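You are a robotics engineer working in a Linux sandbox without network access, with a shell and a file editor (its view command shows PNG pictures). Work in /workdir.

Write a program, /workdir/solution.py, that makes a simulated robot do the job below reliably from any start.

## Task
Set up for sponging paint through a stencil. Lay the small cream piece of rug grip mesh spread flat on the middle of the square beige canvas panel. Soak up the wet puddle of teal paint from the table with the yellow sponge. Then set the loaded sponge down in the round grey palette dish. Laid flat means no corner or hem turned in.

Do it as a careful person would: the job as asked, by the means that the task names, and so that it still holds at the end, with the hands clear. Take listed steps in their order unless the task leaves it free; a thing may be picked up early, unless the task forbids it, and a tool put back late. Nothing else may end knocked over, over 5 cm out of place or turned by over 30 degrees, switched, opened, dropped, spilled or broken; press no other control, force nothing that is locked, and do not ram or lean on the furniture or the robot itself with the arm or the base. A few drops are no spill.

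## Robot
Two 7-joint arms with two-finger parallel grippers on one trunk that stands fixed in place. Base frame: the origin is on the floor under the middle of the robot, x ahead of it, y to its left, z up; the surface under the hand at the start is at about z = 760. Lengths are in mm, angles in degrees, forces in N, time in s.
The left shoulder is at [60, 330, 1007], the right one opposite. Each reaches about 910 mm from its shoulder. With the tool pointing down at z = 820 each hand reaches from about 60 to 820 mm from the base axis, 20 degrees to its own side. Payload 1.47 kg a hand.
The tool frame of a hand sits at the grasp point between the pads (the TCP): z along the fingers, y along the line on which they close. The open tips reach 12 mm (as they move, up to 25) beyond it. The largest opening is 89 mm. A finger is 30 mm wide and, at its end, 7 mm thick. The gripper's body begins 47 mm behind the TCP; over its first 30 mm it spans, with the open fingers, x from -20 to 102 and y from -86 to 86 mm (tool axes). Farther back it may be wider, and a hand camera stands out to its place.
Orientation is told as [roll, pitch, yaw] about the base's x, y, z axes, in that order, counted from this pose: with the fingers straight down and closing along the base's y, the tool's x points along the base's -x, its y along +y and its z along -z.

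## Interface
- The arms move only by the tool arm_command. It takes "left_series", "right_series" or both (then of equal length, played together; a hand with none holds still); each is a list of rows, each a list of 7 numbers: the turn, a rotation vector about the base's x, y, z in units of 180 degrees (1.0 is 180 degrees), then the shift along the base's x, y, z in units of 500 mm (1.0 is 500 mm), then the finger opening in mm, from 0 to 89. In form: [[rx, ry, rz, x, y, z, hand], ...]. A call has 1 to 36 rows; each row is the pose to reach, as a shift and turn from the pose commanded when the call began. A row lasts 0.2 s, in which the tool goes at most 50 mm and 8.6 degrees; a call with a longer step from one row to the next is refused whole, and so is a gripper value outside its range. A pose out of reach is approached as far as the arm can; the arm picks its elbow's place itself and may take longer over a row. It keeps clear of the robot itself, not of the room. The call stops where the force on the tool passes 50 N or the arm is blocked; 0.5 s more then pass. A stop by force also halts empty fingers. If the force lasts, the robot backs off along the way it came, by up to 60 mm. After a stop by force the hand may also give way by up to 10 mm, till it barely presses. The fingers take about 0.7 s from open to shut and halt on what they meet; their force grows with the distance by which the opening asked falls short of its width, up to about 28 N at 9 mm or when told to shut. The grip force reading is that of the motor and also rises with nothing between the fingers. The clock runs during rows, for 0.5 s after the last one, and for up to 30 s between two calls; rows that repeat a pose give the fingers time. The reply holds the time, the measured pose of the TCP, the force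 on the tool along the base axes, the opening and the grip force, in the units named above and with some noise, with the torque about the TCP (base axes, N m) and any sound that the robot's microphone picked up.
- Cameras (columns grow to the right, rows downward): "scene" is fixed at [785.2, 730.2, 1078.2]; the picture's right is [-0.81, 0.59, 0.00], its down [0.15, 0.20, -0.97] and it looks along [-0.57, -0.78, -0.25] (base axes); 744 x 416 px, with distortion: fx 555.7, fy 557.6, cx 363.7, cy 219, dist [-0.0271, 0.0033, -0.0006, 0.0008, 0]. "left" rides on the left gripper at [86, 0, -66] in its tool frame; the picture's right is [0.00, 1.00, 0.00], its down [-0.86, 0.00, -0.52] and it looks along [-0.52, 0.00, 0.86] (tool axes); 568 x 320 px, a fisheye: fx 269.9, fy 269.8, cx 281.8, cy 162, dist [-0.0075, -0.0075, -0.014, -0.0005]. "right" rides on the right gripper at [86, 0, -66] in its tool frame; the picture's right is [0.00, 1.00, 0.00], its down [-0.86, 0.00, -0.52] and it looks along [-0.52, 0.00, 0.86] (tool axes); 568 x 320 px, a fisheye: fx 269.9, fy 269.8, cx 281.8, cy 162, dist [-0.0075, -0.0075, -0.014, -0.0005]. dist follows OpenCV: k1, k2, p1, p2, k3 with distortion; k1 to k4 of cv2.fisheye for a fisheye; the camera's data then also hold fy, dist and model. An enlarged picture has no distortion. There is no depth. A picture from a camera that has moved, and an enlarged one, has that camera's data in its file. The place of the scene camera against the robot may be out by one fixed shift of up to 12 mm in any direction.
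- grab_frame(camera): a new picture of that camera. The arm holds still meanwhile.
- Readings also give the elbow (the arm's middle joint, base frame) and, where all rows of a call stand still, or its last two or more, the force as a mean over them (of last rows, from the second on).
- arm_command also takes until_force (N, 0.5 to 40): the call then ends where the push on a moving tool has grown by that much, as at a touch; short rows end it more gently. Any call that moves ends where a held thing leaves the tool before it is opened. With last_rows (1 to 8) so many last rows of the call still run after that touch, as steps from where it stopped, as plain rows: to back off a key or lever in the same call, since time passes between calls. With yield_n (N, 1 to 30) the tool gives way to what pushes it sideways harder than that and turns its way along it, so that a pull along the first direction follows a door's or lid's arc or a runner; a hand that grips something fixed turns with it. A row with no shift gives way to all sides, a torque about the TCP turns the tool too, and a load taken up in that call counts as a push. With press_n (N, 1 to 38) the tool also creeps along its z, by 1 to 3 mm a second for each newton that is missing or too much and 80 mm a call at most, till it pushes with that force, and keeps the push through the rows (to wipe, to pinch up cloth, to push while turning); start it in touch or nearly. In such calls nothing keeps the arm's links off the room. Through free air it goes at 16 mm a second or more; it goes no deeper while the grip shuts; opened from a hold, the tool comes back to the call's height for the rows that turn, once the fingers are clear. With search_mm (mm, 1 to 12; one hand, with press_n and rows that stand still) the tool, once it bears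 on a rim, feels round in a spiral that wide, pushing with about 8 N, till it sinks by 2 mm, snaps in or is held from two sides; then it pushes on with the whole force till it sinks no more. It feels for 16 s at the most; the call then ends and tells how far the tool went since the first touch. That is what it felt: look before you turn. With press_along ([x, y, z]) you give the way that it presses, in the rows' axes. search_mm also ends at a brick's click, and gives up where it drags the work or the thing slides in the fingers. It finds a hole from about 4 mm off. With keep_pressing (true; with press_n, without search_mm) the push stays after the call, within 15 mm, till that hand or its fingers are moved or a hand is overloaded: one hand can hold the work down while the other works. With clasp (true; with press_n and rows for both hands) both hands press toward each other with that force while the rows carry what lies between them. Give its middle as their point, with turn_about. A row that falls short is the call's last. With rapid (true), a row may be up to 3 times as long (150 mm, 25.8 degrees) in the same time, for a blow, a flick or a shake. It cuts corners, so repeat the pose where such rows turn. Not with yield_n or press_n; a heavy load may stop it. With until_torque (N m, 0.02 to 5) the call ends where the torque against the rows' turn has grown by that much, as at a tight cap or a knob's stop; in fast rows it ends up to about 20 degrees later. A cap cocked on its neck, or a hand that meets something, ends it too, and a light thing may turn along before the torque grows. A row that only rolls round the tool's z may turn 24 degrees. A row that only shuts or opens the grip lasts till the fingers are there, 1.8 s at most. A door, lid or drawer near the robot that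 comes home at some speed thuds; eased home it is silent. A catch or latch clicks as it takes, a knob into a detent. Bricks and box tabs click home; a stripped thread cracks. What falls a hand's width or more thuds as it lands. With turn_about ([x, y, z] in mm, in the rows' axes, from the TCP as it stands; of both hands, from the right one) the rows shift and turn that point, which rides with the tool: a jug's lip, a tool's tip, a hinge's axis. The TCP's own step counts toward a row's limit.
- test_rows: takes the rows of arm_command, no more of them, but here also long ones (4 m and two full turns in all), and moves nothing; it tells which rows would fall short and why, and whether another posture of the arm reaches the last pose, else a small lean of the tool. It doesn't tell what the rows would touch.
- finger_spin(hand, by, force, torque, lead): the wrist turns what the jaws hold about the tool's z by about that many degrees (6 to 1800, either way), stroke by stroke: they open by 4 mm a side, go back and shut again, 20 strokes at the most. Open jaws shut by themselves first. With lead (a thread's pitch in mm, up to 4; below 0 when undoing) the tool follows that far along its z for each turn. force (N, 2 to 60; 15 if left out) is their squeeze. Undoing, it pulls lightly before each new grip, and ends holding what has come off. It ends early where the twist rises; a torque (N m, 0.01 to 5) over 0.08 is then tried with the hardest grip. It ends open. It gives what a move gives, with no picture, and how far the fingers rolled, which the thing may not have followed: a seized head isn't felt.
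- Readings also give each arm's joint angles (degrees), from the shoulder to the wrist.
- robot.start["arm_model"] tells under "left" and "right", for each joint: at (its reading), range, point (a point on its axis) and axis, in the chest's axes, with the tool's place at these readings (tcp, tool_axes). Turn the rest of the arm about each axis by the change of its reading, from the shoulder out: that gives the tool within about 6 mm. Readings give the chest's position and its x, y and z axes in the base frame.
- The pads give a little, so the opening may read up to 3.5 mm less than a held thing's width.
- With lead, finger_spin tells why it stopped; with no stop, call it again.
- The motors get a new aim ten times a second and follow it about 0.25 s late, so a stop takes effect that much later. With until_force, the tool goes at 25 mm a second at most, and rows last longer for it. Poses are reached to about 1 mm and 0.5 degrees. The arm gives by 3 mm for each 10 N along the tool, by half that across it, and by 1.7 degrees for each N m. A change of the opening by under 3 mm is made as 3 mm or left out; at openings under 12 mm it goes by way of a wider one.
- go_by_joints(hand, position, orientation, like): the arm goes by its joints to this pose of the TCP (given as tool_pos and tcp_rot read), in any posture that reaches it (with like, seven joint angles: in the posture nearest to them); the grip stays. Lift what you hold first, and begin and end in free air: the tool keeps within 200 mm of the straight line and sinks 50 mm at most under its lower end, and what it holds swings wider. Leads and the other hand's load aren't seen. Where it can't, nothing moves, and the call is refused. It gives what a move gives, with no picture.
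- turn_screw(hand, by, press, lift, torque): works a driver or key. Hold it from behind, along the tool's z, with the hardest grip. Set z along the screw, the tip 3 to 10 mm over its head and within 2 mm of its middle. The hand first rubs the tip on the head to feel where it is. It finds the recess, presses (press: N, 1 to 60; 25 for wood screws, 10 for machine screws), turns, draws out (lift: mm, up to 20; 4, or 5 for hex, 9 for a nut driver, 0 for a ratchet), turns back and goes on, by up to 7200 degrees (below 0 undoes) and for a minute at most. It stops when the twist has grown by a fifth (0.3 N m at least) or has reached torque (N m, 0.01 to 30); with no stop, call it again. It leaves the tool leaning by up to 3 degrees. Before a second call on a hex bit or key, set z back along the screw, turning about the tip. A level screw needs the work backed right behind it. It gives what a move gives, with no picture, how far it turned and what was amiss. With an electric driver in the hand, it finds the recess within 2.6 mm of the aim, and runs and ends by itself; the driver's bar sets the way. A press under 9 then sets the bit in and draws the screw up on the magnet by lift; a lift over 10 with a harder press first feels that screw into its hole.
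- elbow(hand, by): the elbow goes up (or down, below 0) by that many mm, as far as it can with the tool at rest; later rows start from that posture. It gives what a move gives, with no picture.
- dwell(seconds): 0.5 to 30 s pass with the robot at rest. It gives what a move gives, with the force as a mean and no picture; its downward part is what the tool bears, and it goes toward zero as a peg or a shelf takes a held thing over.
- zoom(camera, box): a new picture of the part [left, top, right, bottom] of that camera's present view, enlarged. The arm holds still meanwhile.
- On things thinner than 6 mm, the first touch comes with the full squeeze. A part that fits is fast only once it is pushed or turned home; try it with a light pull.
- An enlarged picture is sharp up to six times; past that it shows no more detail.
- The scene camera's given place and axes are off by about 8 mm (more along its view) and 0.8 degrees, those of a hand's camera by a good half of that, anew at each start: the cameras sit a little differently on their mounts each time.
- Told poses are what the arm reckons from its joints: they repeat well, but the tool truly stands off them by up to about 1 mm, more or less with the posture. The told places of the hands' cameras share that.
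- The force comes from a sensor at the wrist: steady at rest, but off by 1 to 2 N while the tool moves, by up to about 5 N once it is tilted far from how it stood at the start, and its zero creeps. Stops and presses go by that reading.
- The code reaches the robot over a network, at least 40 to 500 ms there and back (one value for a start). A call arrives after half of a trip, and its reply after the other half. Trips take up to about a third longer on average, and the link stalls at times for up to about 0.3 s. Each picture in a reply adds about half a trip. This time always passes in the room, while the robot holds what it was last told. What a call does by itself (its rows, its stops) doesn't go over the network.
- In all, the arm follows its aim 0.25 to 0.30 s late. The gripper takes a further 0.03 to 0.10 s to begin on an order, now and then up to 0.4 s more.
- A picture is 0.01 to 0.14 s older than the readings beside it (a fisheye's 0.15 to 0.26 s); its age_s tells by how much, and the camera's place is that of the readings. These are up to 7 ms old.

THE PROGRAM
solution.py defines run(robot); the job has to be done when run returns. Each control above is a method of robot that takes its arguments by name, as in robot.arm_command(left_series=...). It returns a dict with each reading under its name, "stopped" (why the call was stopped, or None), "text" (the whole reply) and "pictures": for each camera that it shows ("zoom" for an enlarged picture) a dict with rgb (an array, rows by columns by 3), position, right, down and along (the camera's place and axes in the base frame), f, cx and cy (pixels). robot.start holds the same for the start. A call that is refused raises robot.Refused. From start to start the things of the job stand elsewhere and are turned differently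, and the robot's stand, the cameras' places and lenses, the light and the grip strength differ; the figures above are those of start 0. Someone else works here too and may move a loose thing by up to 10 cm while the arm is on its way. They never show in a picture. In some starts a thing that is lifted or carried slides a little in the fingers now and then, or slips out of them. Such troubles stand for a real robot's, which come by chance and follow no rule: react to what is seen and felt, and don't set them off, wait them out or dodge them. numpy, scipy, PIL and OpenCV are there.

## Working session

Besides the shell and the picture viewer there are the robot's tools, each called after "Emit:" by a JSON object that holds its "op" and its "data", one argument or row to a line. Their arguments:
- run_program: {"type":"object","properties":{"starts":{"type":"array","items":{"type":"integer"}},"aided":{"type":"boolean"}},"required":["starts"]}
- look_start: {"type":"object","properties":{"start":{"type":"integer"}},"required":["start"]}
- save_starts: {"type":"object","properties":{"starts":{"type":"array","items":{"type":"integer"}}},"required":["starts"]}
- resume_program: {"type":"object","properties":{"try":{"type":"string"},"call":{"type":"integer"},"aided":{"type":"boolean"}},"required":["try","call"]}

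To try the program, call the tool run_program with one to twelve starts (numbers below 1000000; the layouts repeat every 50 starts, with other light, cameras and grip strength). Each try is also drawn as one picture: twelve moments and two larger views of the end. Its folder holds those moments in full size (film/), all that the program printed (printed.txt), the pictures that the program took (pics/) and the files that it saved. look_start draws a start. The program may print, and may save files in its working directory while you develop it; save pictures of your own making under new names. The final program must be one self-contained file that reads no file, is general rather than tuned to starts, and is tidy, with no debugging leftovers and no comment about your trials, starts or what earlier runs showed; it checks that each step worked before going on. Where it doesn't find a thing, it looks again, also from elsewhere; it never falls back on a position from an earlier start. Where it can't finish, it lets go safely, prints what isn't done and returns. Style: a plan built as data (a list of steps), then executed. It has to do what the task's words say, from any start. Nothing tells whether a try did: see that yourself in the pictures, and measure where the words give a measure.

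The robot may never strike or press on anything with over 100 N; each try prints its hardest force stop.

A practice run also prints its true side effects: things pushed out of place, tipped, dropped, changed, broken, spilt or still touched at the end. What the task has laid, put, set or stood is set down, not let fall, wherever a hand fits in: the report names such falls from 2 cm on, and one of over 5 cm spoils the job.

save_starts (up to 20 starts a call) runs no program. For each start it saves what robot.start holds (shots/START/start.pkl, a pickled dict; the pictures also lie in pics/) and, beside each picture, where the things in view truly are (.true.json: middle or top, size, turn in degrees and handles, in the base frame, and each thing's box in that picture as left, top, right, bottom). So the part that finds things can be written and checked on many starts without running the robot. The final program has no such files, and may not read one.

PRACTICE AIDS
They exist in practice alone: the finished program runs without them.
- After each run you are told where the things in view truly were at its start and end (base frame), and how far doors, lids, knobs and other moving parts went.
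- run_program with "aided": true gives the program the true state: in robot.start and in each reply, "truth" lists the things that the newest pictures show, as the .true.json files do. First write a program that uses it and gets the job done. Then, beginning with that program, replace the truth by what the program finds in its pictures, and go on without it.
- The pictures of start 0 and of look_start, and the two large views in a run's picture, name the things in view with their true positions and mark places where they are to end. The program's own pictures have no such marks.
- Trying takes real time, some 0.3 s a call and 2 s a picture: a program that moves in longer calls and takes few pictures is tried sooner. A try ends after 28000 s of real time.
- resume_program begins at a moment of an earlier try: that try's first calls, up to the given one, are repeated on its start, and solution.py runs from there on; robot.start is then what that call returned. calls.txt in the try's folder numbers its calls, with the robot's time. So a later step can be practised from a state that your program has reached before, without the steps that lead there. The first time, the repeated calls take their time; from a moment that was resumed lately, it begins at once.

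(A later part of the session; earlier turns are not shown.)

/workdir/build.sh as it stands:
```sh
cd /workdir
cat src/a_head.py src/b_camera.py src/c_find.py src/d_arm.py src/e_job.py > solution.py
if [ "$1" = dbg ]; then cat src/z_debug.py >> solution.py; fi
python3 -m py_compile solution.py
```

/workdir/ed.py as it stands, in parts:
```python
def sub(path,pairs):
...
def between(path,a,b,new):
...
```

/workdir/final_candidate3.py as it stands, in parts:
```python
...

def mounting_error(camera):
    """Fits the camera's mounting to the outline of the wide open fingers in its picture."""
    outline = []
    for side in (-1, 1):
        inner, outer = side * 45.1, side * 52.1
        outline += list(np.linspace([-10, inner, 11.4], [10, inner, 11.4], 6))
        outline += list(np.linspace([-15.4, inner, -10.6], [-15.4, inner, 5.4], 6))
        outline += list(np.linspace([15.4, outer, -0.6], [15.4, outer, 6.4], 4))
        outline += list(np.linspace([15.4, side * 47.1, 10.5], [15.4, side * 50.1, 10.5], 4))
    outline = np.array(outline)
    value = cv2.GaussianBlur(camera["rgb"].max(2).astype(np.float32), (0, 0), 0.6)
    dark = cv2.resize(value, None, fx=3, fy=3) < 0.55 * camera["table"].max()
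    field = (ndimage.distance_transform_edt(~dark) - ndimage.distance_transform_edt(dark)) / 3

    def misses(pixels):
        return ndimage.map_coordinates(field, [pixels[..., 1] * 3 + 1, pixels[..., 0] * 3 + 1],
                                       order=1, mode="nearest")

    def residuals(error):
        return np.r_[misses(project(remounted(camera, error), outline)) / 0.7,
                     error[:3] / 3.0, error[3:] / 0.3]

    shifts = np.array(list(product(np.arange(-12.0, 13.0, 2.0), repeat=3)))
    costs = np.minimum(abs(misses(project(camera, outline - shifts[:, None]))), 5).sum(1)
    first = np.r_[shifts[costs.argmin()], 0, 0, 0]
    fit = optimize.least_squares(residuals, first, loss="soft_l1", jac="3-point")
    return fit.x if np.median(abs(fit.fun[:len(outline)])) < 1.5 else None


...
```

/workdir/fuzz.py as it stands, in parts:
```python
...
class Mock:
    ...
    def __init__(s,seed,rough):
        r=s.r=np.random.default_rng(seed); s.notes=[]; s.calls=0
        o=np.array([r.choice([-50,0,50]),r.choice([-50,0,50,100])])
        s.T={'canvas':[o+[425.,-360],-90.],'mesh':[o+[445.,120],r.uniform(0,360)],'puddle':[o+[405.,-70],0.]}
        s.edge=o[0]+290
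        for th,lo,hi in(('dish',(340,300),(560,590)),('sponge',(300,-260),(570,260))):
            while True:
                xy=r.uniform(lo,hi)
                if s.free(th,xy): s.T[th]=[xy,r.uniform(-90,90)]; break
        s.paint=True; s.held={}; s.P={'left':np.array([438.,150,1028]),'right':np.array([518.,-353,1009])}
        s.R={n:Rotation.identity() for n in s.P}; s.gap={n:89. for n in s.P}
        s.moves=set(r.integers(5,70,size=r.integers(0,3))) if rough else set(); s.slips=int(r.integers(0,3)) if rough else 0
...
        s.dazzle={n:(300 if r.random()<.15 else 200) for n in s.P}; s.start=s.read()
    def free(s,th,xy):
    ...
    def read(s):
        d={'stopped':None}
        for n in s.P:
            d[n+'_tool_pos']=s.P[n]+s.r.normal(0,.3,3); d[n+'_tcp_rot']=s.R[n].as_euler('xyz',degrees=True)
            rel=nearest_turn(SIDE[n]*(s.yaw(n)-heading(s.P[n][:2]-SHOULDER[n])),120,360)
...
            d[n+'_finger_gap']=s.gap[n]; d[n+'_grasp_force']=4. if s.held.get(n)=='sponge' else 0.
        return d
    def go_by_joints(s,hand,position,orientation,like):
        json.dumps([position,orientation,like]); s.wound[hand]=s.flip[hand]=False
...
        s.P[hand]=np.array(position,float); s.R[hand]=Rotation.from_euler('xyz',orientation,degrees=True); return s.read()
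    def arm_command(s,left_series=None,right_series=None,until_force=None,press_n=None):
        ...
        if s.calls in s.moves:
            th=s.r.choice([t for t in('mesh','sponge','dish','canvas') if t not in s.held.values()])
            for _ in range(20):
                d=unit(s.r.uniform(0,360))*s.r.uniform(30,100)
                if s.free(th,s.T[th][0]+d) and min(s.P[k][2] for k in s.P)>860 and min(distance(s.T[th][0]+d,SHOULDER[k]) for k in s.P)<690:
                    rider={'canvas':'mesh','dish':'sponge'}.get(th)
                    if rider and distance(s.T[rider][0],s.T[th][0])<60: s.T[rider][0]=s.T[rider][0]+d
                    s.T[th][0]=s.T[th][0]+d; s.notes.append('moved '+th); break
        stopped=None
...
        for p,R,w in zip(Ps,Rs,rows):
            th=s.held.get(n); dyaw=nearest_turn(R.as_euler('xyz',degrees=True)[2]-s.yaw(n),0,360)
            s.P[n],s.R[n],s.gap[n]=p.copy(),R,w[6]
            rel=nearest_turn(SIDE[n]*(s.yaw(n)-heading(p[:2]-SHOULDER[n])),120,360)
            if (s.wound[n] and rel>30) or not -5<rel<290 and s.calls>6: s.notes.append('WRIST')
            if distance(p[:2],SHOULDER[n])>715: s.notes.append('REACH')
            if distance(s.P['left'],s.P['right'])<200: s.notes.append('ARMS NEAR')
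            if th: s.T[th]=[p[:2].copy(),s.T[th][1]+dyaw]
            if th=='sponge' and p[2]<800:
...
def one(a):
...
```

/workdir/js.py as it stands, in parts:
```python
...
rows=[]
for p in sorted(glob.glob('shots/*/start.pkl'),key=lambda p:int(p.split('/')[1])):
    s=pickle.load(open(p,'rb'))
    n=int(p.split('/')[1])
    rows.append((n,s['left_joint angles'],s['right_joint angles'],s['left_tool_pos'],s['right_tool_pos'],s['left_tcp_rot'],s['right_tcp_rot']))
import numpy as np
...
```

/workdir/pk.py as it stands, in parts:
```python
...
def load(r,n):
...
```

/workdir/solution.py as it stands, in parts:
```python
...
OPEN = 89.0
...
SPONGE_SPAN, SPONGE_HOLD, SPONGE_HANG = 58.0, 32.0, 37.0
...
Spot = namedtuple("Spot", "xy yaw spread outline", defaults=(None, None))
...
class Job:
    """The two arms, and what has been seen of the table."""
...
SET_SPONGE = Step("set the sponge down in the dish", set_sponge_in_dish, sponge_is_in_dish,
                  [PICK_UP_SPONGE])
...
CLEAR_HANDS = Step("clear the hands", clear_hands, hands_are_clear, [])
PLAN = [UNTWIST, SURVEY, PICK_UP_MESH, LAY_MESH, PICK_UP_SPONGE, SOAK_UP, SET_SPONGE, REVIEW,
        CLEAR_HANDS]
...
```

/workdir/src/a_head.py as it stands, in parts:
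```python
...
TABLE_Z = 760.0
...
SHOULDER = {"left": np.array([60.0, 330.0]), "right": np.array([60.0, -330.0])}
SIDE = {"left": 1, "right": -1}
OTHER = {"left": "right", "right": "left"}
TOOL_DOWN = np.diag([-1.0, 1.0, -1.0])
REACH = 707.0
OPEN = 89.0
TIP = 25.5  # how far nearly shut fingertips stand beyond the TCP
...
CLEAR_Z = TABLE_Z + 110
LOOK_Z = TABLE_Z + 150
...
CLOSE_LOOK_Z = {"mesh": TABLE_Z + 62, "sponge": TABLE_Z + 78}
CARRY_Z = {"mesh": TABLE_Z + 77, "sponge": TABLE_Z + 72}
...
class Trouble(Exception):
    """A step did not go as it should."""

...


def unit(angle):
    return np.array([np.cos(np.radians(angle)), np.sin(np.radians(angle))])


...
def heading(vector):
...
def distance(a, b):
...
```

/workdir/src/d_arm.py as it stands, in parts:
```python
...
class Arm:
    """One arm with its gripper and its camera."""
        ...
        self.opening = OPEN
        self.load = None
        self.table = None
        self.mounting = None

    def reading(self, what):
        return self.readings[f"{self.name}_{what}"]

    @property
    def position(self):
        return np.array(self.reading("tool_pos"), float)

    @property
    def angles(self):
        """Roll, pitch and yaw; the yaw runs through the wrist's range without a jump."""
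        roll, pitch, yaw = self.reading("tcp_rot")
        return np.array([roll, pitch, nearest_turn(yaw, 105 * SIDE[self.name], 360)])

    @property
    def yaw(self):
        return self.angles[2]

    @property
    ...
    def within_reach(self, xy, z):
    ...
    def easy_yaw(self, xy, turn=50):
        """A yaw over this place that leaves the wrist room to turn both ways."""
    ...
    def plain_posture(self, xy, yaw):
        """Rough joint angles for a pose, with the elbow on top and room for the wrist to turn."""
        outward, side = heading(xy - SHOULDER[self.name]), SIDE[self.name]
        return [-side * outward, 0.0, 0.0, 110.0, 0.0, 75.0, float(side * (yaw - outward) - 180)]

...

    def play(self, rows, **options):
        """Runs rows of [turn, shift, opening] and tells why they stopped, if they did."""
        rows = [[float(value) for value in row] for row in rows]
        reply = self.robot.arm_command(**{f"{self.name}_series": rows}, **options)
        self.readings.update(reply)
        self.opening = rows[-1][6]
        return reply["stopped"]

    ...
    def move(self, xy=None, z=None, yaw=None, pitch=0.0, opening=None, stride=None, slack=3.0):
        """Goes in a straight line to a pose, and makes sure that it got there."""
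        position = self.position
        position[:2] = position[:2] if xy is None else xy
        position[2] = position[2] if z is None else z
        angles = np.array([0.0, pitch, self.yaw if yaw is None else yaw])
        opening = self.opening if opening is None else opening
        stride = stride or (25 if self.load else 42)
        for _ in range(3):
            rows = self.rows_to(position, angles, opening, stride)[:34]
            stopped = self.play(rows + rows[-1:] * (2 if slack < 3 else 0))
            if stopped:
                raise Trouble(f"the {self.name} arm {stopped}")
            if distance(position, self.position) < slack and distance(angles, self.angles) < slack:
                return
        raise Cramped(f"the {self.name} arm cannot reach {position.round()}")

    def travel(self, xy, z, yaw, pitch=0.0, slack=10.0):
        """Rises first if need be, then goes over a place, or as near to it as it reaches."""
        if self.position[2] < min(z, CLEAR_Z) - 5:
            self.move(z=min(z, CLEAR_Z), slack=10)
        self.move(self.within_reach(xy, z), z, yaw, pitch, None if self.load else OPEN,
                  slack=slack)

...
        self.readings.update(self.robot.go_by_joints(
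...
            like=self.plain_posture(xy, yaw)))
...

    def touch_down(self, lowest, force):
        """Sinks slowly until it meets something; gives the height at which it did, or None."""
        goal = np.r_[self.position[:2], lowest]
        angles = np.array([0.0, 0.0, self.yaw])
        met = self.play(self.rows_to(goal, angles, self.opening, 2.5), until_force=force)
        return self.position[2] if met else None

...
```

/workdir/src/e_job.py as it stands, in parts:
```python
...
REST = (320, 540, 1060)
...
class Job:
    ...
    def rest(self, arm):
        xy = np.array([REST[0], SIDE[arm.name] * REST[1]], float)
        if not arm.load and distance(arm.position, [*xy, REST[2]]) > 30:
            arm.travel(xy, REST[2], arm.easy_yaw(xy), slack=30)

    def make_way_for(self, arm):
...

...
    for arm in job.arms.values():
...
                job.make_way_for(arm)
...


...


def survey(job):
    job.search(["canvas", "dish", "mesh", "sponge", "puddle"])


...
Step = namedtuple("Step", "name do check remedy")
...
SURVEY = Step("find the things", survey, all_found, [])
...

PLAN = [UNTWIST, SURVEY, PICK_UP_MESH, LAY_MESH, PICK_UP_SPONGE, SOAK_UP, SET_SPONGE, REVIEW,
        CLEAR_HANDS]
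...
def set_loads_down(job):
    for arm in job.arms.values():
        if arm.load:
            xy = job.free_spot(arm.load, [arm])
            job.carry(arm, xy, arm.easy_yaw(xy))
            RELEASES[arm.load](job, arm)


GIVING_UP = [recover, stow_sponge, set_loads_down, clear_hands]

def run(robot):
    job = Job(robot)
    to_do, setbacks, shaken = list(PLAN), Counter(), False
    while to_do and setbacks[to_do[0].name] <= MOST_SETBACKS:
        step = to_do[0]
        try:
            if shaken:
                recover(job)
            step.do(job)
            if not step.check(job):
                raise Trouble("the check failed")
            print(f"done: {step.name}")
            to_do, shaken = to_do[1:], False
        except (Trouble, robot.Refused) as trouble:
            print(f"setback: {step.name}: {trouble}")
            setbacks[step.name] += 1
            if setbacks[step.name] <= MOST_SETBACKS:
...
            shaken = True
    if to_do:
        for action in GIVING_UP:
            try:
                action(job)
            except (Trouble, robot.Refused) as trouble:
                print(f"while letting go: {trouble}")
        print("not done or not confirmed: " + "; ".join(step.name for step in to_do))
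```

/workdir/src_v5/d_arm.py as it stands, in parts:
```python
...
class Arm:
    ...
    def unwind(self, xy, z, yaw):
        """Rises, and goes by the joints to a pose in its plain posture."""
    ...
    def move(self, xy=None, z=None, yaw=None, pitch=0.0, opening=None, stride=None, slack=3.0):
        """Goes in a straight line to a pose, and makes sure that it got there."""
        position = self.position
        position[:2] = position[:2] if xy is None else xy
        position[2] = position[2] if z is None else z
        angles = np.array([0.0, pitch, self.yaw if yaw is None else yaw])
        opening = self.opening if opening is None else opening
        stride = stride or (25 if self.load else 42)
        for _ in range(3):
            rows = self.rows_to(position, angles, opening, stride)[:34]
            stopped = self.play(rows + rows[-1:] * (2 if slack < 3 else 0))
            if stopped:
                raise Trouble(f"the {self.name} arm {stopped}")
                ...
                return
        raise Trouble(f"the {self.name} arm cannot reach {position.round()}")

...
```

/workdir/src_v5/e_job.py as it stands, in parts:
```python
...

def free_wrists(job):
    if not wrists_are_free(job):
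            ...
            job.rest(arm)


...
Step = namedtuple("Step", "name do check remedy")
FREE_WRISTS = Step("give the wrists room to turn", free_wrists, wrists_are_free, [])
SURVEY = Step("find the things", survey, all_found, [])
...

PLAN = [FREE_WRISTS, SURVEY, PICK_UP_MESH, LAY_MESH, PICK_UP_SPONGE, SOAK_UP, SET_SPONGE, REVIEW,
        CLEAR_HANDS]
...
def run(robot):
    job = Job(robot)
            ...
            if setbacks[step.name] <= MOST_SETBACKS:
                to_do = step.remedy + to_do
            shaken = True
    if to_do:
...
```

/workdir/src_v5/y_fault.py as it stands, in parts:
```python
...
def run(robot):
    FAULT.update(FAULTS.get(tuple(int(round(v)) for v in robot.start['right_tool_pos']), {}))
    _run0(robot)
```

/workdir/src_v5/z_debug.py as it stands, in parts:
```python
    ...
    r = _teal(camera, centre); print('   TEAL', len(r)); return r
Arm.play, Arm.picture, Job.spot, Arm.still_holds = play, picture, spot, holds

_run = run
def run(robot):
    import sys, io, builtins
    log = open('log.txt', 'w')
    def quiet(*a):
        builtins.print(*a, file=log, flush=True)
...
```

```bash
cd /workdir && cp -r src src_v5 && python3 - <<'E'
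from ed import *
sub('src/a_head.py',[
('''def unit(angle):''','''class Cramped(Trouble):
    """An arm fell short of a pose."""


def unit(angle):'''),
('''LOOK_Z = TABLE_Z + 150
''','''LOOK_Z = TABLE_Z + 150
SWING_Z = TABLE_Z + 200
'''),
])
between('src/d_arm.py','''    @property
    def wound_up''','''    def play(self''','''    @property
    def twisted(self):
        """Whether a joint has wandered far from the plain posture, toward the end of its range."""
        plain = self.plain_posture(self.position[:2], self.yaw)
        return abs(np.subtract(self.reading("joint angles"), plain)).max() > 90

''')
sub('src/d_arm.py',[
('''        raise Trouble(f"the {self.name} arm cannot reach''','''        raise Cramped(f"the {self.name} arm cannot reach'''),
('''    def touch_down(self''','''    def untwist(self):
        """Goes by the joints into the plain posture, high enough for the hand to swing freely."""
        low, high = self.position[2], max(self.position[2], SWING_Z)
        xy = self.within_reach(self.position[:2], high)
        self.move(xy, high, slack=40)
        yaw = self.easy_yaw(xy)
        self.readings.update(self.robot.go_by_joints(
            hand=self.name, position=[*map(float, xy), float(high)], orientation=[0.0, 0.0, yaw],
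            like=self.plain_posture(xy, yaw)))
        if self.load:
            self.move(z=low, slack=10)

    def touch_down(self'''),
])
sub('src/e_job.py',[
('''        if arm.load:
            return
        xy = np.array([REST[0], SIDE[arm.name] * REST[1]], float)
        if arm.wound_up:
            arm.unwind(xy, REST[2], arm.easy_yaw(xy))
        if distance(arm.position, [*xy, REST[2]]) > 30:
''','''        xy = np.array([REST[0], SIDE[arm.name] * REST[1]], float)
        if not arm.load and distance(arm.position, [*xy, REST[2]]) > 30:
'''),
('''FREE_WRISTS = Step("give the wrists room to turn", free_wrists, wrists_are_free, [])''',
 '''UNTWIST = Step("give the joints room to move", untwist_arms, arms_are_untwisted, [])'''),
('''PLAN = [FREE_WRISTS, SURVEY''','''PLAN = [UNTWIST, SURVEY'''),
('''                to_do = step.remedy + to_do
''','''                to_do = ([UNTWIST] if isinstance(trouble, Cramped) else []) + step.remedy + to_do
'''),
])
between('src/e_job.py','def free_wrists','def survey','''def untwist_arms(job):
    for arm in job.arms.values():
        if arm.twisted:
            if not job.arms[OTHER[arm.name]].twisted:
                job.make_way_for(arm)
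            arm.untwist()


def arms_are_untwisted(job):
    return not any(arm.twisted for arm in job.arms.values())


''')
sub('fuzz.py',[
("d[n+'_joint angles']=[0]*6+[rel-170+330*s.wound[n]]","d[n+'_joint angles']=[-SIDE[n]*heading(s.P[n][:2]-SHOULDER[n])+120*s.flip[n],0,0,110,0,75,rel-170+330*s.wound[n]]"),
("        s.wound={n:r.random()<.1 for n in s.P}\n","        s.wound={n:r.random()<.1 for n in s.P}; s.flip={n:False for n in s.P}; s.flips=set(r.integers(3,90,size=r.integers(0,3)))\n"),
("s.wound[hand]=False\n","s.wound[hand]=s.flip[hand]=False\n        if min(position[2],s.P[hand][2])<920: s.notes.append('LOW SWING')\n"),
("        stopped=None\n","        stopped=None\n        if s.calls in s.flips: s.flip[n]=True; s.notes.append('flip')\n        if s.flip[n] and SIDE[n]*(Ps[-1][1]-p0[1])<-25: return s.read()\n"),
])
E
sh build.sh && python3 lint.py; awk 'length>100' solution.py; python3 fuzz.py 400; sh build.sh dbg
python3 - <<'E'
import pickle,glob,sys,os
os.chdir('/workdir')
exec(open('final_candidate3.py').read().split('def mounting_error')[0]); exec(open('src/d_arm.py').read())
w=[]
for p in glob.glob('shots/*/start.pkl'):
    s=pickle.load(open(p,'rb'))
    for n in('left','right'):
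        a=Arm(None,s,n); w.append((round(abs(np.subtract(a.reading("joint angles"),a.plain_posture(a.position[:2],a.yaw))).max()),p.split('/')[1],n))
print(sorted(w)[::-1][:40]); print(sum(x[0]>90 for x in w),len(w))
print('hands apart',min(distance(s['left_tool_pos'],s['right_tool_pos']) for s in (pickle.load(open(p,'rb')) for p in glob.glob('shots/*/start.pkl'))))
E
```

```text
def __init__
def __init__
def __init__
rough 0 ok 379 of 400
  13 ('said not done',) [11, 17, 37, 40] ['flip'] [('the mesh does not stay in view', 51), ('mesh', 23), ('the right arm cannot reach [ 475. -260.  910.]', 2)]
  8 ('paint', 'sponge off', 'said not done') [6, 33, 139, 226] ['flip'] [('mesh', 40), ('the mesh does not stay in view', 6), ('the check failed', 6)]
rough 1 ok 381 of 400
  11 ('paint', 'sponge off', 'said not done') [33, 40, 52, 82] ['flip'] [('mesh', 57), ('the check failed', 8), ('the left arm cannot reach [ 417. -263.  910.]', 2)]
  7 ('said not done',) [59, 70, 94, 145] ['flip', 'flip'] [('mesh', 29), ('the mesh does not stay in view', 12), ('the mesh is not in the right hand', 2)]
  1 ('RUBS dish',) [109] ['slip sponge', 'flip', 'moved dish', 'flip', 'slip sponge'] [('the sponge is not in the left hand', 2), ('the left arm cannot reach [431. -42. 910.]', 1), ('the left arm cannot reach [383. -71. 794.]', 1)]
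[(340, '5945', 'left'), (110, '26', 'right'), (108, '3044', 'right'), (107, '3028', 'right'), (104, '3013', 'right'), (103, '28', 'right'), (101, '3043', 'right'), (100, '2011', 'right'), (99, '0', 'right'), (91, '2001', 'right'), (90, '3031', 'right'), (89, '36', 'right'), (89, '3014', 'right'), (85, '2003', 'right'), (84, '2006', 'right'), (83, '3026', 'right'), (82, '3048', 'right'), (82, '2016', 'right'), (80, '33', 'right'), (79, '3050', 'right'), (78, '3051', 'right'), (78, '23', 'right'), (77, '3047', 'right'), (76, '3023', 'right'), (75, '30', 'right'), (74, '37', 'right'), (74, '21', 'right'), (74, '1', 'right'), (73, '3016', 'right'), (73, '3000', 'right'), (72, '3036', 'right'), (72, '2014', 'right'), (72, '2000', 'right'), (71, '2008', 'left'), (71, '16', 'right'), (68, '3027', 'left'), (67, '3049', 'left'), (67, '3019', 'left'), (67, '27', 'left'), (66, '3054', 'left')]
10 242
hands apart 249.14168659620174
```

```bash
cd /workdir && python3 - <<'E'
from ed import *
sub('src/d_arm.py',[
('''        self.move(self.within_reach(xy, z), z, yaw, pitch, None if self.load else OPEN,
                  slack=slack)
''','''        pose = self.within_reach(xy, z), z, yaw, pitch, None if self.load else OPEN
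        try:
            self.move(*pose, slack=slack)
        except Cramped:
            if not self.twisted:
                raise
            self.untwist()
            self.move(*pose, slack=slack)
'''),
])
sub('src/z_debug.py',[
("Arm.play, Arm.picture, Job.spot, Arm.still_holds = play, picture, spot, holds\n","""Arm.play, Arm.picture, Job.spot, Arm.still_holds = play, picture, spot, holds
_untwist = Arm.untwist
def untwist(self):
    print("UNTWIST", self.name, self.load, self.readings['time_s'], self.position, self.reading('joint angles')); _untwist(self)
    print("     ->", self.readings['time_s'], self.position, self.reading('joint angles'), self.grip)
Arm.untwist = untwist
"""),
])
E
sh build.sh && python3 lint.py; awk 'length>100' solution.py; python3 fuzz.py 400; sh build.sh dbg
```

```text
def __init__
def __init__
def __init__
rough 0 ok 392 of 400
  6 ('paint', 'sponge off', 'said not done') [33, 139, 226, 228] ['flip'] [('mesh', 36), ('the check failed', 6)]
  2 ('said not done',) [283, 378] ['flip', 'flip'] [('the mesh does not stay in view', 12), ('the left arm cannot reach [337. -54. 795.]', 1), ('the left arm cannot reach [329. -70. 794.]', 1)]
rough 1 ok 390 of 400
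  9 ('paint', 'sponge off', 'said not done') [40, 52, 82, 124] ['flip', 'flip'] [('mesh', 53), ('the check failed', 8), ('the mesh is not in the right hand', 1)]
  1 ('RUBS dish',) [109] ['slip sponge', 'flip', 'moved dish', 'flip', 'slip sponge'] [('the sponge is not in the left hand', 2), ('the left arm cannot reach [383. -71. 794.]', 1)]
```

Emit:
{"op": "run_program", "data": {
  "starts": [7516]
}}

```text
start 7516: the program ran to its end; ended at 175 s after 101 calls; force stops 0; side effects: none; picture: runs/038_start7516/film.png
truly, at the start (base frame, mm): rug grip mesh middle [445.0, 120.0, 761.0], its own corners [[422.0, 153.0, 761.0], [411.0, 98.0, 761.0], [472.0, 86.0, 761.0], [483.0, 141.0, 761.0]], 100% lying open; canvas face top [425.0, -360.0, 764.0], turned -90.0 degrees; sponge middle [313.0, -339.0, 774.0]; palette top [349.0, 288.0, 764.0], turned 159.0 degrees; canvas panel middle [425.0, -360.0, 762.0], turned -90.0 degrees; brayer roller middle [600.0, -365.0, 775.0], turned to 0.3 degrees (shut 0.0, open 360.0); palette middle [349.0, 288.0, 769.0], turned 159.0 degrees; brayer middle [595.0, -431.0, 771.0], turned 86.0 degrees
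truly, at the end (base frame, mm): rug grip mesh middle [425.0, -360.0, 765.0], its own corners [[450.0, -329.0, 765.0], [395.0, -333.0, 765.0], [400.0, -395.0, 765.0], [455.0, -391.0, 765.0]], 100% lying open; canvas face top [425.0, -360.0, 764.0], turned -90.0 degrees; sponge middle [349.0, 288.0, 778.0]; palette top [349.0, 288.0, 764.0], turned 159.0 degrees; canvas panel middle [425.0, -360.0, 762.0], turned -90.0 degrees; palette middle [349.0, 288.0, 769.0], turned 159.0 degrees; brayer middle [595.0, -431.0, 771.0], turned 86.0 degrees; brayer roller middle [600.0, -365.0, 775.0], turned to 0.3 degrees (shut 0.0, open 360.0)
truly, parts that move: brayer roller turns from 0 (shut) to 360 (open) degrees: 0.3 at the start, 0.3 to 0.3 on the way, 0.3 at the end; white paint flip lid turns from 0 (shut) to 160 (open) degrees: -0 at the start, -0 to -0 on the way, -0 at the end; teal paint flip lid turns from 0 (shut) to 160 (open) degrees: -0 at the start, -0 to -0 on the way, -0 at the end; sepia ink pad lid turns from 0 (shut) to 170 (open) degrees: -0 at the start, -0 to -0 on the way, -0 at the end
```

```bash
cd /workdir && cat > jl.sh <<'E'
# joints along a debug run, wiping strokes thinned out
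grep -E '^ +[0-9.]+ '$2' n|^done|^setback|UNTWIST|->' $1/log.txt | sed -E 's/F\[[^]]*\] gap [0-9.]+ gf [0-9.-]+//; s/\.[0-9]([],])/\1/g; s/stopped.*//' | awk '!/, 79[0-9]\]/ || ++k%6==0' | cut -c1-150
E
sh jl.sh runs/038_start7516 r
```

```text
done: give the joints room to move
   3.1 r n2  [374, -229, 1085] [-0, 9, -2]  j [65, -28, -37, 116, -11, 94, -145] el [46, -438, 1283] 
done: find the things
   11.3 r n10  [442, 120, 909] [-0, 0, -11]  j [72, 28, -28, 91, 15, 63, -128] el [138, -164, 1240] 
   13.1 r n3  [445, 117, 822] [0, 0, -11]  j [71, 35, -26, 96, 19, 52, -132] el [148, -141, 1219] 
   16.8 r n10 {'until_force': 2.0} [444, 120, 787] [-0, -0, -11]  j [70, 39, -24, 96, 20, 48, -132] el [154, -129, 1205] 
   19.2 r n7 {'press_n': 5} [445, 120, 787] [0, -0, -11]  j [70, 38, -24, 97, 20, 47, -132] el [154, -130, 1205] 
   20.9 r n5  [444, 119, 833] [-0, 0, -11]  j [70, 34, -25, 95, 17, 54, -130] el [150, -144, 1220] 
   21.7 r n1  [445, 120, 836] [0, 0, -11]  j [70, 34, -25, 95, 17, 54, -130] el [150, -145, 1223] 
done: pick up the mesh
   23.7 r n6  [499, 1, 837] [-0, -0, -50]  j [68, 28, -35, 106, 21, 51, -107] el [152, -175, 1243] 
   26.4 r n10  [488, -240, 837] [0, 0, -69]  j [65, 9, -54, 133, 11, 41, -107] el [131, -277, 1290] 
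   28.2 r n6  [422, -361, 836] [-0, 0, -88]  j [55, -14, -61, 148, -19, 40, -81] el [69, -396, 1297] 
   29.1 r n1  [424, -360, 837] [-0, 0, -88]  j [55, -14, -61, 147, -19, 40, -81] el [71, -395, 1297] 
   30.5 r n3  [423, -359, 837] [0, -0, -89]  j [54, -14, -60, 148, -19, 40, -80] el [70, -394, 1297] 
   32.3 r n6  [423, -359, 806] [0, -0, -89]  j [60, -5, -66, 150, -10, 32, -87] el [97, -360, 1300] 
   34.1 r n5  [423, -359, 806] [-0, 0, -89]  j [61, -5, -66, 149, -9, 33, -88] el [99, -358, 1301] 
   35.6 r n4  [423, -359, 853] [0, 0, -89]  j [52, -17, -57, 147, -21, 44, -79] el [58, -405, 1295] 
   36.5 r n1  [423, -360, 870] [0, 0, -89]  j [50, -20, -55, 146, -22, 48, -78] el [47, -414, 1291] 
   37.9 r n1  [423, -358, 909] [-0, 0, -88]  j [49, -25, -51, 142, -23, 56, -76] el [29, -431, 1285] 
done: lay the mesh flat on the middle of the canvas
   40.6 r n4  [312, -340, 909] [0, -0, -63]  j [40, -54, -39, 160, -34, 70, -89] el [-83, -495, 1209] 
   41.8 r n2  [311, -338, 839] [-0, 0, -65]  j [40, -44, -48, 166, -40, 54, -87] el [-53, -477, 1240] 
   43.3 r n3  [313, -338, 838] [0, -0, -65]  j [40, -44, -48, 167, -40, 53, -86] el [-51, -476, 1240] 
   48.0 r n3  [313, -338, 832] [0, 0, -64]  j [40, -43, -50, 167, -41, 52, -86] el [-46, -475, 1242] 
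done: pick up the sponge
   50.6 r n9  [405, -154, 831] [-0, 0, -10]  j [103, -8, -77, 143, -13, 39, -132] el [117, -347, 1299] 
   53.2 r n8  [441, 43, 832] [0, -0, -10]  j [90, 32, -51, 111, 31, 51, -146] el [100, -146, 1236] 
   55.0 r n5  [398, -51, 832] [0, -0, -10]  j [103, 14, -64, 133, 19, 41, -144] el [83, -228, 1286] 
   56.2 r n3  [398, -51, 810] [-0, -0, -10]  j [99, 18, -60, 133, 25, 39, -148] el [85, -206, 1276] 
   61.8 r n6  [377, -85, 797] [0, -0, -10]  j [103, 12, -64, 142, 20, 33, -146] el [86, -237, 1289] 
   74.0 r n3  [432, -1, 797] [0, -0, -10]  j [88, 29, -49, 120, 32, 43, -150] el [102, -156, 1245] 
   90.9 r n9  [398, -52, 796] [-0, -0, -10]  j [96, 20, -56, 133, 27, 38, -149] el [88, -196, 1270] 
   92.4 r n4  [399, -51, 831] [0, 0, -10]  j [103, 14, -64, 133, 19, 41, -144] el [83, -226, 1284] 
   94.2 r n5  [405, -153, 832] [0, 0, -10]  j [100, -8, -74, 144, -13, 38, -132] el [115, -351, 1298] 
   96.6 r n8  [441, 43, 831] [0, 0, -10]  j [89, 32, -50, 110, 31, 52, -146] el [101, -145, 1237] 
   98.2 r n4  [409, -49, 831] [0, -0, -10]  j [100, 16, -62, 131, 22, 42, -147] el [86, -216, 1281] 
   99.4 r n3  [410, -50, 810] [-0, 0, -10]  j [96, 20, -57, 131, 26, 41, -150] el [90, -197, 1272] 
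   115.5 r n18  [405, -111, 798] [0, 0, -10]  j [96, 14, -62, 140, 23, 34, -154] el [95, -228, 1285] 
   134.4 r n22  [409, 28, 797] [-0, 0, -10]  j [91, 29, -48, 119, 31, 44, -145] el [94, -153, 1243] 
   138.9 r n4  [409, -50, 831] [0, 0, -10]  j [98, 15, -60, 131, 20, 42, -146] el [89, -219, 1281] 
   140.3 r n4  [441, 42, 832] [-0, 0, -10]  j [89, 32, -50, 110, 31, 52, -146] el [102, -144, 1237] 
   142.9 r n9  [405, -153, 831] [0, 0, -10]  j [100, -8, -73, 144, -12, 38, -133] el [114, -347, 1298] 
done: soak up the puddle
   147.3 r n18  [346, 286, 832] [0, -0, 15]  j [84, 55, -35, 63, 30, 69, -143] el [115, -67, 1135] 
   148.2 r n1  [345, 286, 832] [0, -0, 15]  j [84, 55, -35, 63, 30, 69, -143] el [113, -68, 1137] 
   149.6 r n3  [348, 286, 831] [-0, 0, 15]  j [83, 56, -34, 61, 30, 70, -143] el [118, -66, 1132] 
   150.6 r n2  [348, 286, 814] [-0, 0, 15]  j [83, 57, -34, 62, 30, 68, -143] el [119, -63, 1126] 
   152.7 r n10 {'until_force': 1.5} [348, 287, 803] [0, -0, 15]  j [83, 58, -33, 63, 30, 66, -143] el [117, -63, 1125] 
   155.0 r n4  [348, 287, 803] [0, -0, 15]  j [83, 58, -33, 63, 30, 66, -143] el [117, -63, 1125] 
   156.4 r n4  [348, 286, 854] [-0, 0, 15]  j [82, 54, -33, 60, 28, 72, -142] el [122, -71, 1140] 
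   157.3 r n1  [348, 287, 870] [0, -0, 15]  j [82, 53, -33, 60, 27, 73, -142] el [120, -73, 1147] 
   162.9 r n21  [320, -539, 1059] [0, 0, -88]  j [47, -63, -48, 123, -43, 103, -84] el [-77, -536, 1170] 
done: set the sponge down in the dish
   171.7 r n7  [423, -359, 909] [-0, -0, -89]  j [72, -47, -67, 139, -46, 70, -57] el [42, -538, 1220] 
done: see that the mesh has stayed in place
   175.1 r n7  [319, -539, 1060] [0, 0, -88]  j [46, -63, -48, 123, -43, 103, -84] el [-80, -536, 1170] 
done: clear the hands
```

```bash
cd /workdir && sh build.sh dbg && cat >> solution.py <<'E'

_run2 = run
def run(robot):
    _init = Job.__init__
    def init(self, robot):
        _init(self, robot)
        R = self.arms["right"]; R.opening = SPONGE_HOLD; R.load = "sponge"
        self.places.update(dish=Spot(np.array([347., 288]), 0.), canvas=Spot(np.array([425., -360]), 0.), mesh=Spot(np.array([425., -360]), 0.), sponge=Spot(np.array([313., -339]), 0.))
    Job.__init__ = init
    PLAN[:] = [SET_SPONGE, CLEAR_HANDS]
    _run2(robot)
E
python3 -m py_compile solution.py; cat > fz3.py <<'E'
exec(open('fuzz.py').read().split("if __name__")[0])
for k in (283,378):
    r=one((k,0)); m=Mock(k,0); print(k,m.dazzle,m.wound,m.flips,m.T['canvas']); print(r[3])
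E
python3 fz3.py
```

```text
283 {'left': 200, 'right': 300} {'left': False, 'right': False} {np.int64(59), np.int64(37)} [array([ 375., -310.]), -90.0]
done: give the joints room to move
done: find the things
done: pick up the mesh
done: lay the mesh flat on the middle of the canvas
done: pick up the sponge
setback: soak up the puddle: the left arm cannot reach [337. -54. 795.]
done: give the joints room to move
done: pick up the sponge
setback: soak up the puddle: the left arm cannot reach [329. -70. 794.]
done: give the joints room to move
done: pick up the sponge
done: soak up the puddle
done: set the sponge down in the dish
setback: see that the mesh has stayed in place: the check failed
setback: pick up the mesh: the mesh does not stay in view
setback: pick up the mesh: the mesh does not stay in view
setback: pick up the mesh: the mesh does not stay in view
setback: pick up the mesh: the mesh does not stay in view
setback: pick up the mesh: the mesh does not stay in view
setback: pick up the mesh: the mesh does not stay in view
not done or not confirmed: pick up the mesh; lay the mesh flat on the middle of the canvas; see that the mesh has stayed in place; clear the hands

378 {'left': 200, 'right': 300} {'left': False, 'right': False} {np.int64(72), np.int64(76)} [array([ 425., -310.]), -90.0]
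done: give the joints room to move
done: find the things
done: pick up the mesh
done: lay the mesh flat on the middle of the canvas
done: pick up the sponge
done: soak up the puddle
done: set the sponge down in the dish
setback: see that the mesh has stayed in place: the left arm cannot reach [ 402. -272.  910.]
done: give the joints room to move
setback: pick up the mesh: the mesh does not stay in view
setback: pick up the mesh: the mesh does not stay in view
setback: pick up the mesh: the mesh does not stay in view
setback: pick up the mesh: the mesh does not stay in view
setback: pick up the mesh: the mesh does not stay in view
setback: pick up the mesh: the mesh does not stay in view
not done or not confirmed: pick up the mesh; lay the mesh flat on the middle of the canvas; see that the mesh has stayed in place; clear the hands
```

Emit:
{"op": "resume_program", "data": {
  "try": "036_start7516",
  "call": 81
}}

```text
start 7516: the program ran to its end; ended at 175 s after 25 calls; force stops 0; side effects: none; picture: runs/039_start7516/film.png
truly, at the start (base frame, mm): rug grip mesh middle [445.0, 120.0, 761.0], its own corners [[422.0, 153.0, 761.0], [411.0, 98.0, 761.0], [472.0, 86.0, 761.0], [483.0, 141.0, 761.0]], 100% lying open; canvas face top [425.0, -360.0, 764.0], turned -90.0 degrees; sponge middle [313.0, -339.0, 774.0]; palette top [349.0, 288.0, 764.0], turned 159.0 degrees; canvas panel middle [425.0, -360.0, 762.0], turned -90.0 degrees; brayer roller middle [600.0, -365.0, 775.0], turned to 0.3 degrees (shut 0.0, open 360.0); palette middle [349.0, 288.0, 769.0], turned 159.0 degrees; brayer middle [595.0, -431.0, 771.0], turned 86.0 degrees
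truly, at the end (base frame, mm): rug grip mesh middle [422.0, -357.0, 765.0], its own corners [[454.0, -333.0, 765.0], [399.0, -324.0, 765.0], [389.0, -386.0, 765.0], [444.0, -395.0, 765.0]], 100% lying open; canvas face top [425.0, -360.0, 764.0], turned -90.0 degrees; sponge middle [345.0, 294.0, 778.0]; palette top [349.0, 288.0, 764.0], turned 159.0 degrees; canvas panel middle [425.0, -360.0, 762.0], turned -90.0 degrees; palette middle [349.0, 288.0, 769.0], turned 159.0 degrees; brayer middle [595.0, -431.0, 771.0], turned 86.0 degrees; brayer roller middle [600.0, -365.0, 775.0], turned to 0.3 degrees (shut 0.0, open 360.0)
truly, parts that move: brayer roller turns from 0 (shut) to 360 (open) degrees: 0.3 at the start, 0.3 to 0.3 on the way, 0.3 at the end
UNTWIST right sponge 144.0 [413.9 119.7 832. ] [175.3, -74.6, -92.3, 96.7, -75.3, 86.0, -86.2]
setback: set the sponge down in the dish: the right arm cannot reach [414. 120. 960.]
UNTWIST right sponge 147.1 [416.7 117.5 913.2] [175.2, -61.5, -92.7, 92.8, -61.7, 85.9, -90.0]
```

```bash
cd /workdir && grep -E '^ +[0-9.]+ r n|^done|^setback|UNTWIST|->' runs/039_start7516/log.txt | sed -E 's/F\[[^]]*\]//; s/\.[0-9]([],])/\1/g; s/stopped.*//' | cut -c1-170 | head -16
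tail -12 solution.py > /tmp/tail.py; python3 - <<'E'
from ed import *
sub('src/d_arm.py',[
('''        low, high = self.position[2], max(self.position[2], SWING_Z)
        xy = self.within_reach(self.position[:2], high)
        self.move(xy, high, slack=40)
''','''        low, high = self.position[2], max(self.position[2], SWING_Z)
        outward = self.position[:2] - SHOULDER[self.name]
        xy = SHOULDER[self.name] + 0.7 * outward + 0.3 * EASY_REACH * unit(heading(outward))
        self.move(xy, high, slack=40)
'''),])
sub('src/a_head.py',[('REACH = 707.0\n','REACH, EASY_REACH = 707.0, 400.0\n')])
E
cat > src/w_resume.py <<'E'

_run2 = run
def run(robot):
    _init = Job.__init__
    def init(self, robot):
        _init(self, robot)
        R = self.arms["right"]; R.opening = SPONGE_HOLD; R.load = "sponge"
        self.places.update(dish=Spot(np.array([347., 288]), 0.), canvas=Spot(np.array([425., -360]), 0.), mesh=Spot(np.array([425., -360]), 0.), sponge=Spot(np.array([313., -339]), 0.))
    Job.__init__ = init
    PLAN[:] = [SET_SPONGE, CLEAR_HANDS]
    _run2(robot)
E
sh build.sh dbg && cat src/w_resume.py >> solution.py
```

```text
   142.3 r n11  [413, 119, 831] [0, -0, -2]  gap 32.0 gf 4.2 j [175, -74, -92, 96, -75, 86, -86] el [347, -301, 1081] 
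   143.1 r n8  [413, 119, 832] [0, -0, -2]  gap 32.0 gf 3.9 j [175, -74, -92, 96, -75, 86, -86] el [346, -301, 1082] 
   144.0 r n8  [413, 119, 832] [0, -0, -2]  gap 32.0 gf 3.8 j [175, -74, -92, 96, -75, 86, -86] el [346, -301, 1082] 
UNTWIST right sponge 144.0 [413.9 119.7 832. ] [175, -74, -92, 96, -75, 86, -86]
   145.4 r n6  [416, 118, 885] [0, 0, -3]  gap 32.0 gf 3.9 j [175, -64, -93, 94, -65, 84, -89] el [330, -299, 1128] 
   146.2 r n3  [417, 118, 901] [0, 0, -3]  gap 32.0 gf 4.0 j [175, -63, -92, 93, -63, 86, -89] el [327, -299, 1135] 
   147.1 r n3  [416, 117, 913] [0, -0, -3]  gap 32.0 gf 4.2 j [175, -61, -92, 92, -61, 85, -90] el [322, -299, 1145] 
setback: set the sponge down in the dish: the right arm cannot reach [414. 120. 960.]
UNTWIST right sponge 147.1 [416.7 117.5 913] [175, -61, -92, 92, -61, 85, -90]
   148.0 r n2  [418, 116, 924] [0, -0, -3]  gap 32.0 gf 4.7 j [175, -59, -93, 91, -59, 85, -91] el [317, -297, 1154] 
   152.7 r n2  [416, 117, 913] [-0, -0, 1]  gap 32.0 gf 3.7 j [49, 22, 2, 97, -1, 60, -129] el [162, -208, 1258] 
     -> 152.7 [416.9 117.6 913] [49, 22, 2, 97, -1, 60, -129] 3.7
done: give the joints room to move
done: pick up the sponge
   155.3 r n9  [346, 287, 831] [0, 0, 14]  gap 32.0 gf 4.3 j [60, 51, 8, 63, -7, 65, -126] el [183, -98, 1149] 
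   156.3 r n1  [346, 288, 832] [-0, 0, 15]  gap 32.0 gf 4.2 j [60, 52, 8, 62, -7, 66, -127] el [183, -98, 1146] 
```

Emit:
{"op": "resume_program", "data": {
  "try": "036_start7516",
  "call": 81
}}

```text
start 7516: the program ran to its end; ended at 173 s after 20 calls; force stops 0; side effects: none; picture: runs/040_start7516/film.png
truly, at the start (base frame, mm): rug grip mesh middle [445.0, 120.0, 761.0], its own corners [[422.0, 153.0, 761.0], [411.0, 98.0, 761.0], [472.0, 86.0, 761.0], [483.0, 141.0, 761.0]], 100% lying open; canvas face top [425.0, -360.0, 764.0], turned -90.0 degrees; sponge middle [313.0, -339.0, 774.0]; palette top [349.0, 288.0, 764.0], turned 159.0 degrees; canvas panel middle [425.0, -360.0, 762.0], turned -90.0 degrees; brayer roller middle [600.0, -365.0, 775.0], turned to 0.3 degrees (shut 0.0, open 360.0); palette middle [349.0, 288.0, 769.0], turned 159.0 degrees; brayer middle [595.0, -431.0, 771.0], turned 86.0 degrees
truly, at the end (base frame, mm): rug grip mesh middle [422.0, -357.0, 765.0], its own corners [[454.0, -333.0, 765.0], [399.0, -324.0, 765.0], [389.0, -386.0, 765.0], [444.0, -395.0, 765.0]], 100% lying open; canvas face top [425.0, -360.0, 764.0], turned -90.0 degrees; sponge middle [346.0, 296.0, 778.0]; palette top [349.0, 288.0, 764.0], turned 159.0 degrees; canvas panel middle [425.0, -360.0, 762.0], turned -90.0 degrees; palette middle [349.0, 288.0, 769.0], turned 159.0 degrees; brayer middle [595.0, -431.0, 771.0], turned 86.0 degrees; brayer roller middle [600.0, -365.0, 775.0], turned to 0.3 degrees (shut 0.0, open 360.0)
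truly, parts that move: brayer roller turns from 0 (shut) to 360 (open) degrees: 0.3 at the start, 0.3 to 0.3 on the way, 0.3 at the end
UNTWIST right sponge 144.0 [413.9 120.  831.6] [175.4, -74.6, -92.4, 96.6, -75.2, 86.0, -86.1]
```

```bash
cd /workdir && python3 - <<'E'
from ed import *
between('src/e_job.py','def untwist_arms','def arms_are_untwisted','''def untwist_arms(job):
    """Untwists each arm that needs it; an arm that does not makes way first."""
    if not arms_are_untwisted(job):
        for arm in [arm for arm in job.arms.values() if not arm.twisted]:
            job.rest(arm)
        for arm in [arm for arm in job.arms.values() if arm.twisted]:
            arm.untwist()


''')
E
sh build.sh && python3 lint.py; awk 'length>100' solution.py; python3 fuzz.py 200; sh build.sh dbg
```

```text
def __init__
def __init__
def __init__
rough 0 ok 198 of 200
  2 ('paint', 'sponge off', 'said not done') [33, 139] ['flip'] [('mesh', 12), ('the check failed', 2)]
rough 1 ok 194 of 200
  5 ('paint', 'sponge off', 'said not done') [40, 52, 82, 124] ['flip', 'flip'] [('mesh', 30), ('the check failed', 5)]
  1 ('RUBS dish',) [109] ['slip sponge', 'flip', 'moved dish', 'flip', 'slip sponge'] [('the sponge is not in the left hand', 2), ('the left arm cannot reach [383. -71. 794.]', 1)]
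```

Emit:
{"op": "run_program", "data": {
  "starts": [5945,3028]
}}

```text
start 5945: the program ran to its end; ended at 164 s after 99 calls; force stops 0; side effects: none; picture: runs/041_start5945/film.png
truly, at the start (base frame, mm): rug grip mesh middle [445.0, 220.0, 761.0], its own corners [[422.0, 253.0, 761.0], [411.0, 198.0, 761.0], [472.0, 186.0, 761.0], [484.0, 241.0, 761.0]], 100% lying open; canvas face top [425.0, -260.0, 764.0], turned -90.0 degrees; sponge middle [382.0, -55.0, 774.0]; palette top [357.0, 591.0, 764.0], turned 48.0 degrees; canvas panel middle [425.0, -260.0, 762.0], turned -90.0 degrees; brayer roller middle [600.0, -265.0, 775.0], turned to 0.3 degrees (shut 0.0, open 360.0); palette middle [357.0, 591.0, 769.0], turned 48.0 degrees; brayer middle [595.0, -331.0, 771.0], turned 86.0 degrees; gear stamp middle [715.0, -255.0, 773.0], turned -86.0 degrees; craft mat middle [753.0, 110.0, 760.0], its own corners [[550.0, 362.0, 760.0], [550.0, -142.0, 760.0], [956.0, -142.0, 760.0], [956.0, 362.0, 760.0]], 100% lying open; journal page middle [749.0, 118.0, 761.0], its own corners [[620.0, 209.0, 761.0], [631.0, 27.0, 761.0], [873.0, 37.0, 761.0], [870.0, 219.0, 761.0]], 100% lying open
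truly, at the end (base frame, mm): rug grip mesh middle [425.0, -263.0, 765.0], its own corners [[458.0, -239.0, 765.0], [403.0, -230.0, 765.0], [392.0, -291.0, 765.0], [447.0, -300.0, 765.0]], 100% lying open; canvas face top [425.0, -260.0, 764.0], turned -90.0 degrees; sponge middle [358.0, 587.0, 778.0]; palette top [357.0, 591.0, 764.0], turned 48.0 degrees; palette middle [357.0, 591.0, 769.0], turned 48.0 degrees; canvas panel middle [425.0, -260.0, 762.0], turned -90.0 degrees; brayer middle [595.0, -331.0, 771.0], turned 86.0 degrees
truly, parts that move: brayer roller turns from 0 (shut) to 360 (open) degrees: 0.3 at the start, 0.3 to 0.3 on the way, 0.3 at the end; white paint flip lid turns from 0 (shut) to 160 (open) degrees: -0 at the start, -0 to -0 on the way, -0 at the end; teal paint flip lid turns from 0 (shut) to 160 (open) degrees: -0 at the start, -0 to -0 on the way, -0 at the end; sepia ink pad lid turns from 0 (shut) to 170 (open) degrees: -0 at the start, -0 to -0 on the way, -0 at the end
UNTWIST left None 3.0 [ 426.7  321.  1018.5] [-51.7, -31.5, 43.2, 128.9, 21.6, 76.1, 161.6]

start 3028: the program ran to its end; ended at 168 s after 100 calls; force stops 0; side effects: none; picture: runs/041_start3028/film.png
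truly, at the start (base frame, mm): rug grip mesh middle [445.0, 120.0, 761.0], its own corners [[422.0, 153.0, 761.0], [411.0, 98.0, 761.0], [472.0, 86.0, 761.0], [483.0, 141.0, 761.0]], 100% lying open; canvas face top [425.0, -360.0, 764.0], turned -90.0 degrees; sponge middle [323.0, -205.0, 774.0]; palette top [438.0, 529.0, 764.0], turned 150.0 degrees; brayer roller middle [600.0, -365.0, 775.0], turned to 0.3 degrees (shut 0.0, open 360.0); canvas panel middle [425.0, -360.0, 762.0], turned -90.0 degrees; brayer middle [595.0, -431.0, 771.0], turned 86.0 degrees; gear stamp middle [715.0, -355.0, 773.0], turned -86.0 degrees; clock stamp middle [710.0, -430.0, 773.0], turned -97.0 degrees; sepia ink pad lid middle [824.0, -385.0, 776.0], turned to -0.0 degrees (shut 0.0, open 170.0); sepia ink pad middle [827.0, -385.0, 767.0], turned -90.0 degrees; teal paint flip lid middle [872.0, -146.0, 855.0], turned to -0.0 degrees (shut 0.0, open 160.0); bottle cap middle [873.0, -145.0, 846.0], turned -23.0 degrees; palette middle [438.0, 529.0, 769.0], turned 150.0 degrees; white paint flip lid middle [881.0, -113.0, 855.0], turned to -0.0 degrees (shut 0.0, open 160.0); paint bottle middle [873.0, -145.0, 805.0], turned -23.0 degrees
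truly, at the end (base frame, mm): rug grip mesh middle [426.0, -360.0, 765.0], its own corners [[454.0, -332.0, 765.0], [399.0, -331.0, 765.0], [397.0, -393.0, 765.0], [453.0, -394.0, 765.0]], 100% lying open; canvas face top [425.0, -360.0, 764.0], turned -90.0 degrees; sponge middle [440.0, 528.0, 778.0]; palette top [438.0, 529.0, 764.0], turned 150.0 degrees; palette middle [438.0, 529.0, 769.0], turned 150.0 degrees; canvas panel middle [425.0, -360.0, 762.0], turned -90.0 degrees; brayer middle [595.0, -431.0, 771.0], turned 86.0 degrees; brayer roller middle [600.0, -365.0, 775.0], turned to 0.3 degrees (shut 0.0, open 360.0)
truly, parts that move: brayer roller turns from 0 (shut) to 360 (open) degrees: 0.3 at the start, 0.3 to 0.3 on the way, 0.3 at the end; sepia ink pad lid turns from 0 (shut) to 170 (open) degrees: -0 at the start, -0 to -0 on the way, -0 at the end; teal paint flip lid turns from 0 (shut) to 160 (open) degrees: -0 at the start, -0 to -0 on the way, -0 at the end; white paint flip lid turns from 0 (shut) to 160 (open) degrees: -0 at the start, -0 to -0 on the way, -0 at the end
UNTWIST right None 3.1 [ 539.6 -321.7 1001.7] [107.8, -56.6, -74.3, 106.0, -53.5, 93.6, -140.1]
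```

```bash
cd /workdir && sh build.sh && cp solution.py final_candidate4.py && md5sum solution.py && grep -n -e "open(" -e pickle -e debug -e truth solution.py
```

```text
09fd8c47f367a67bcb91f1a1ca475759  solution.py
```

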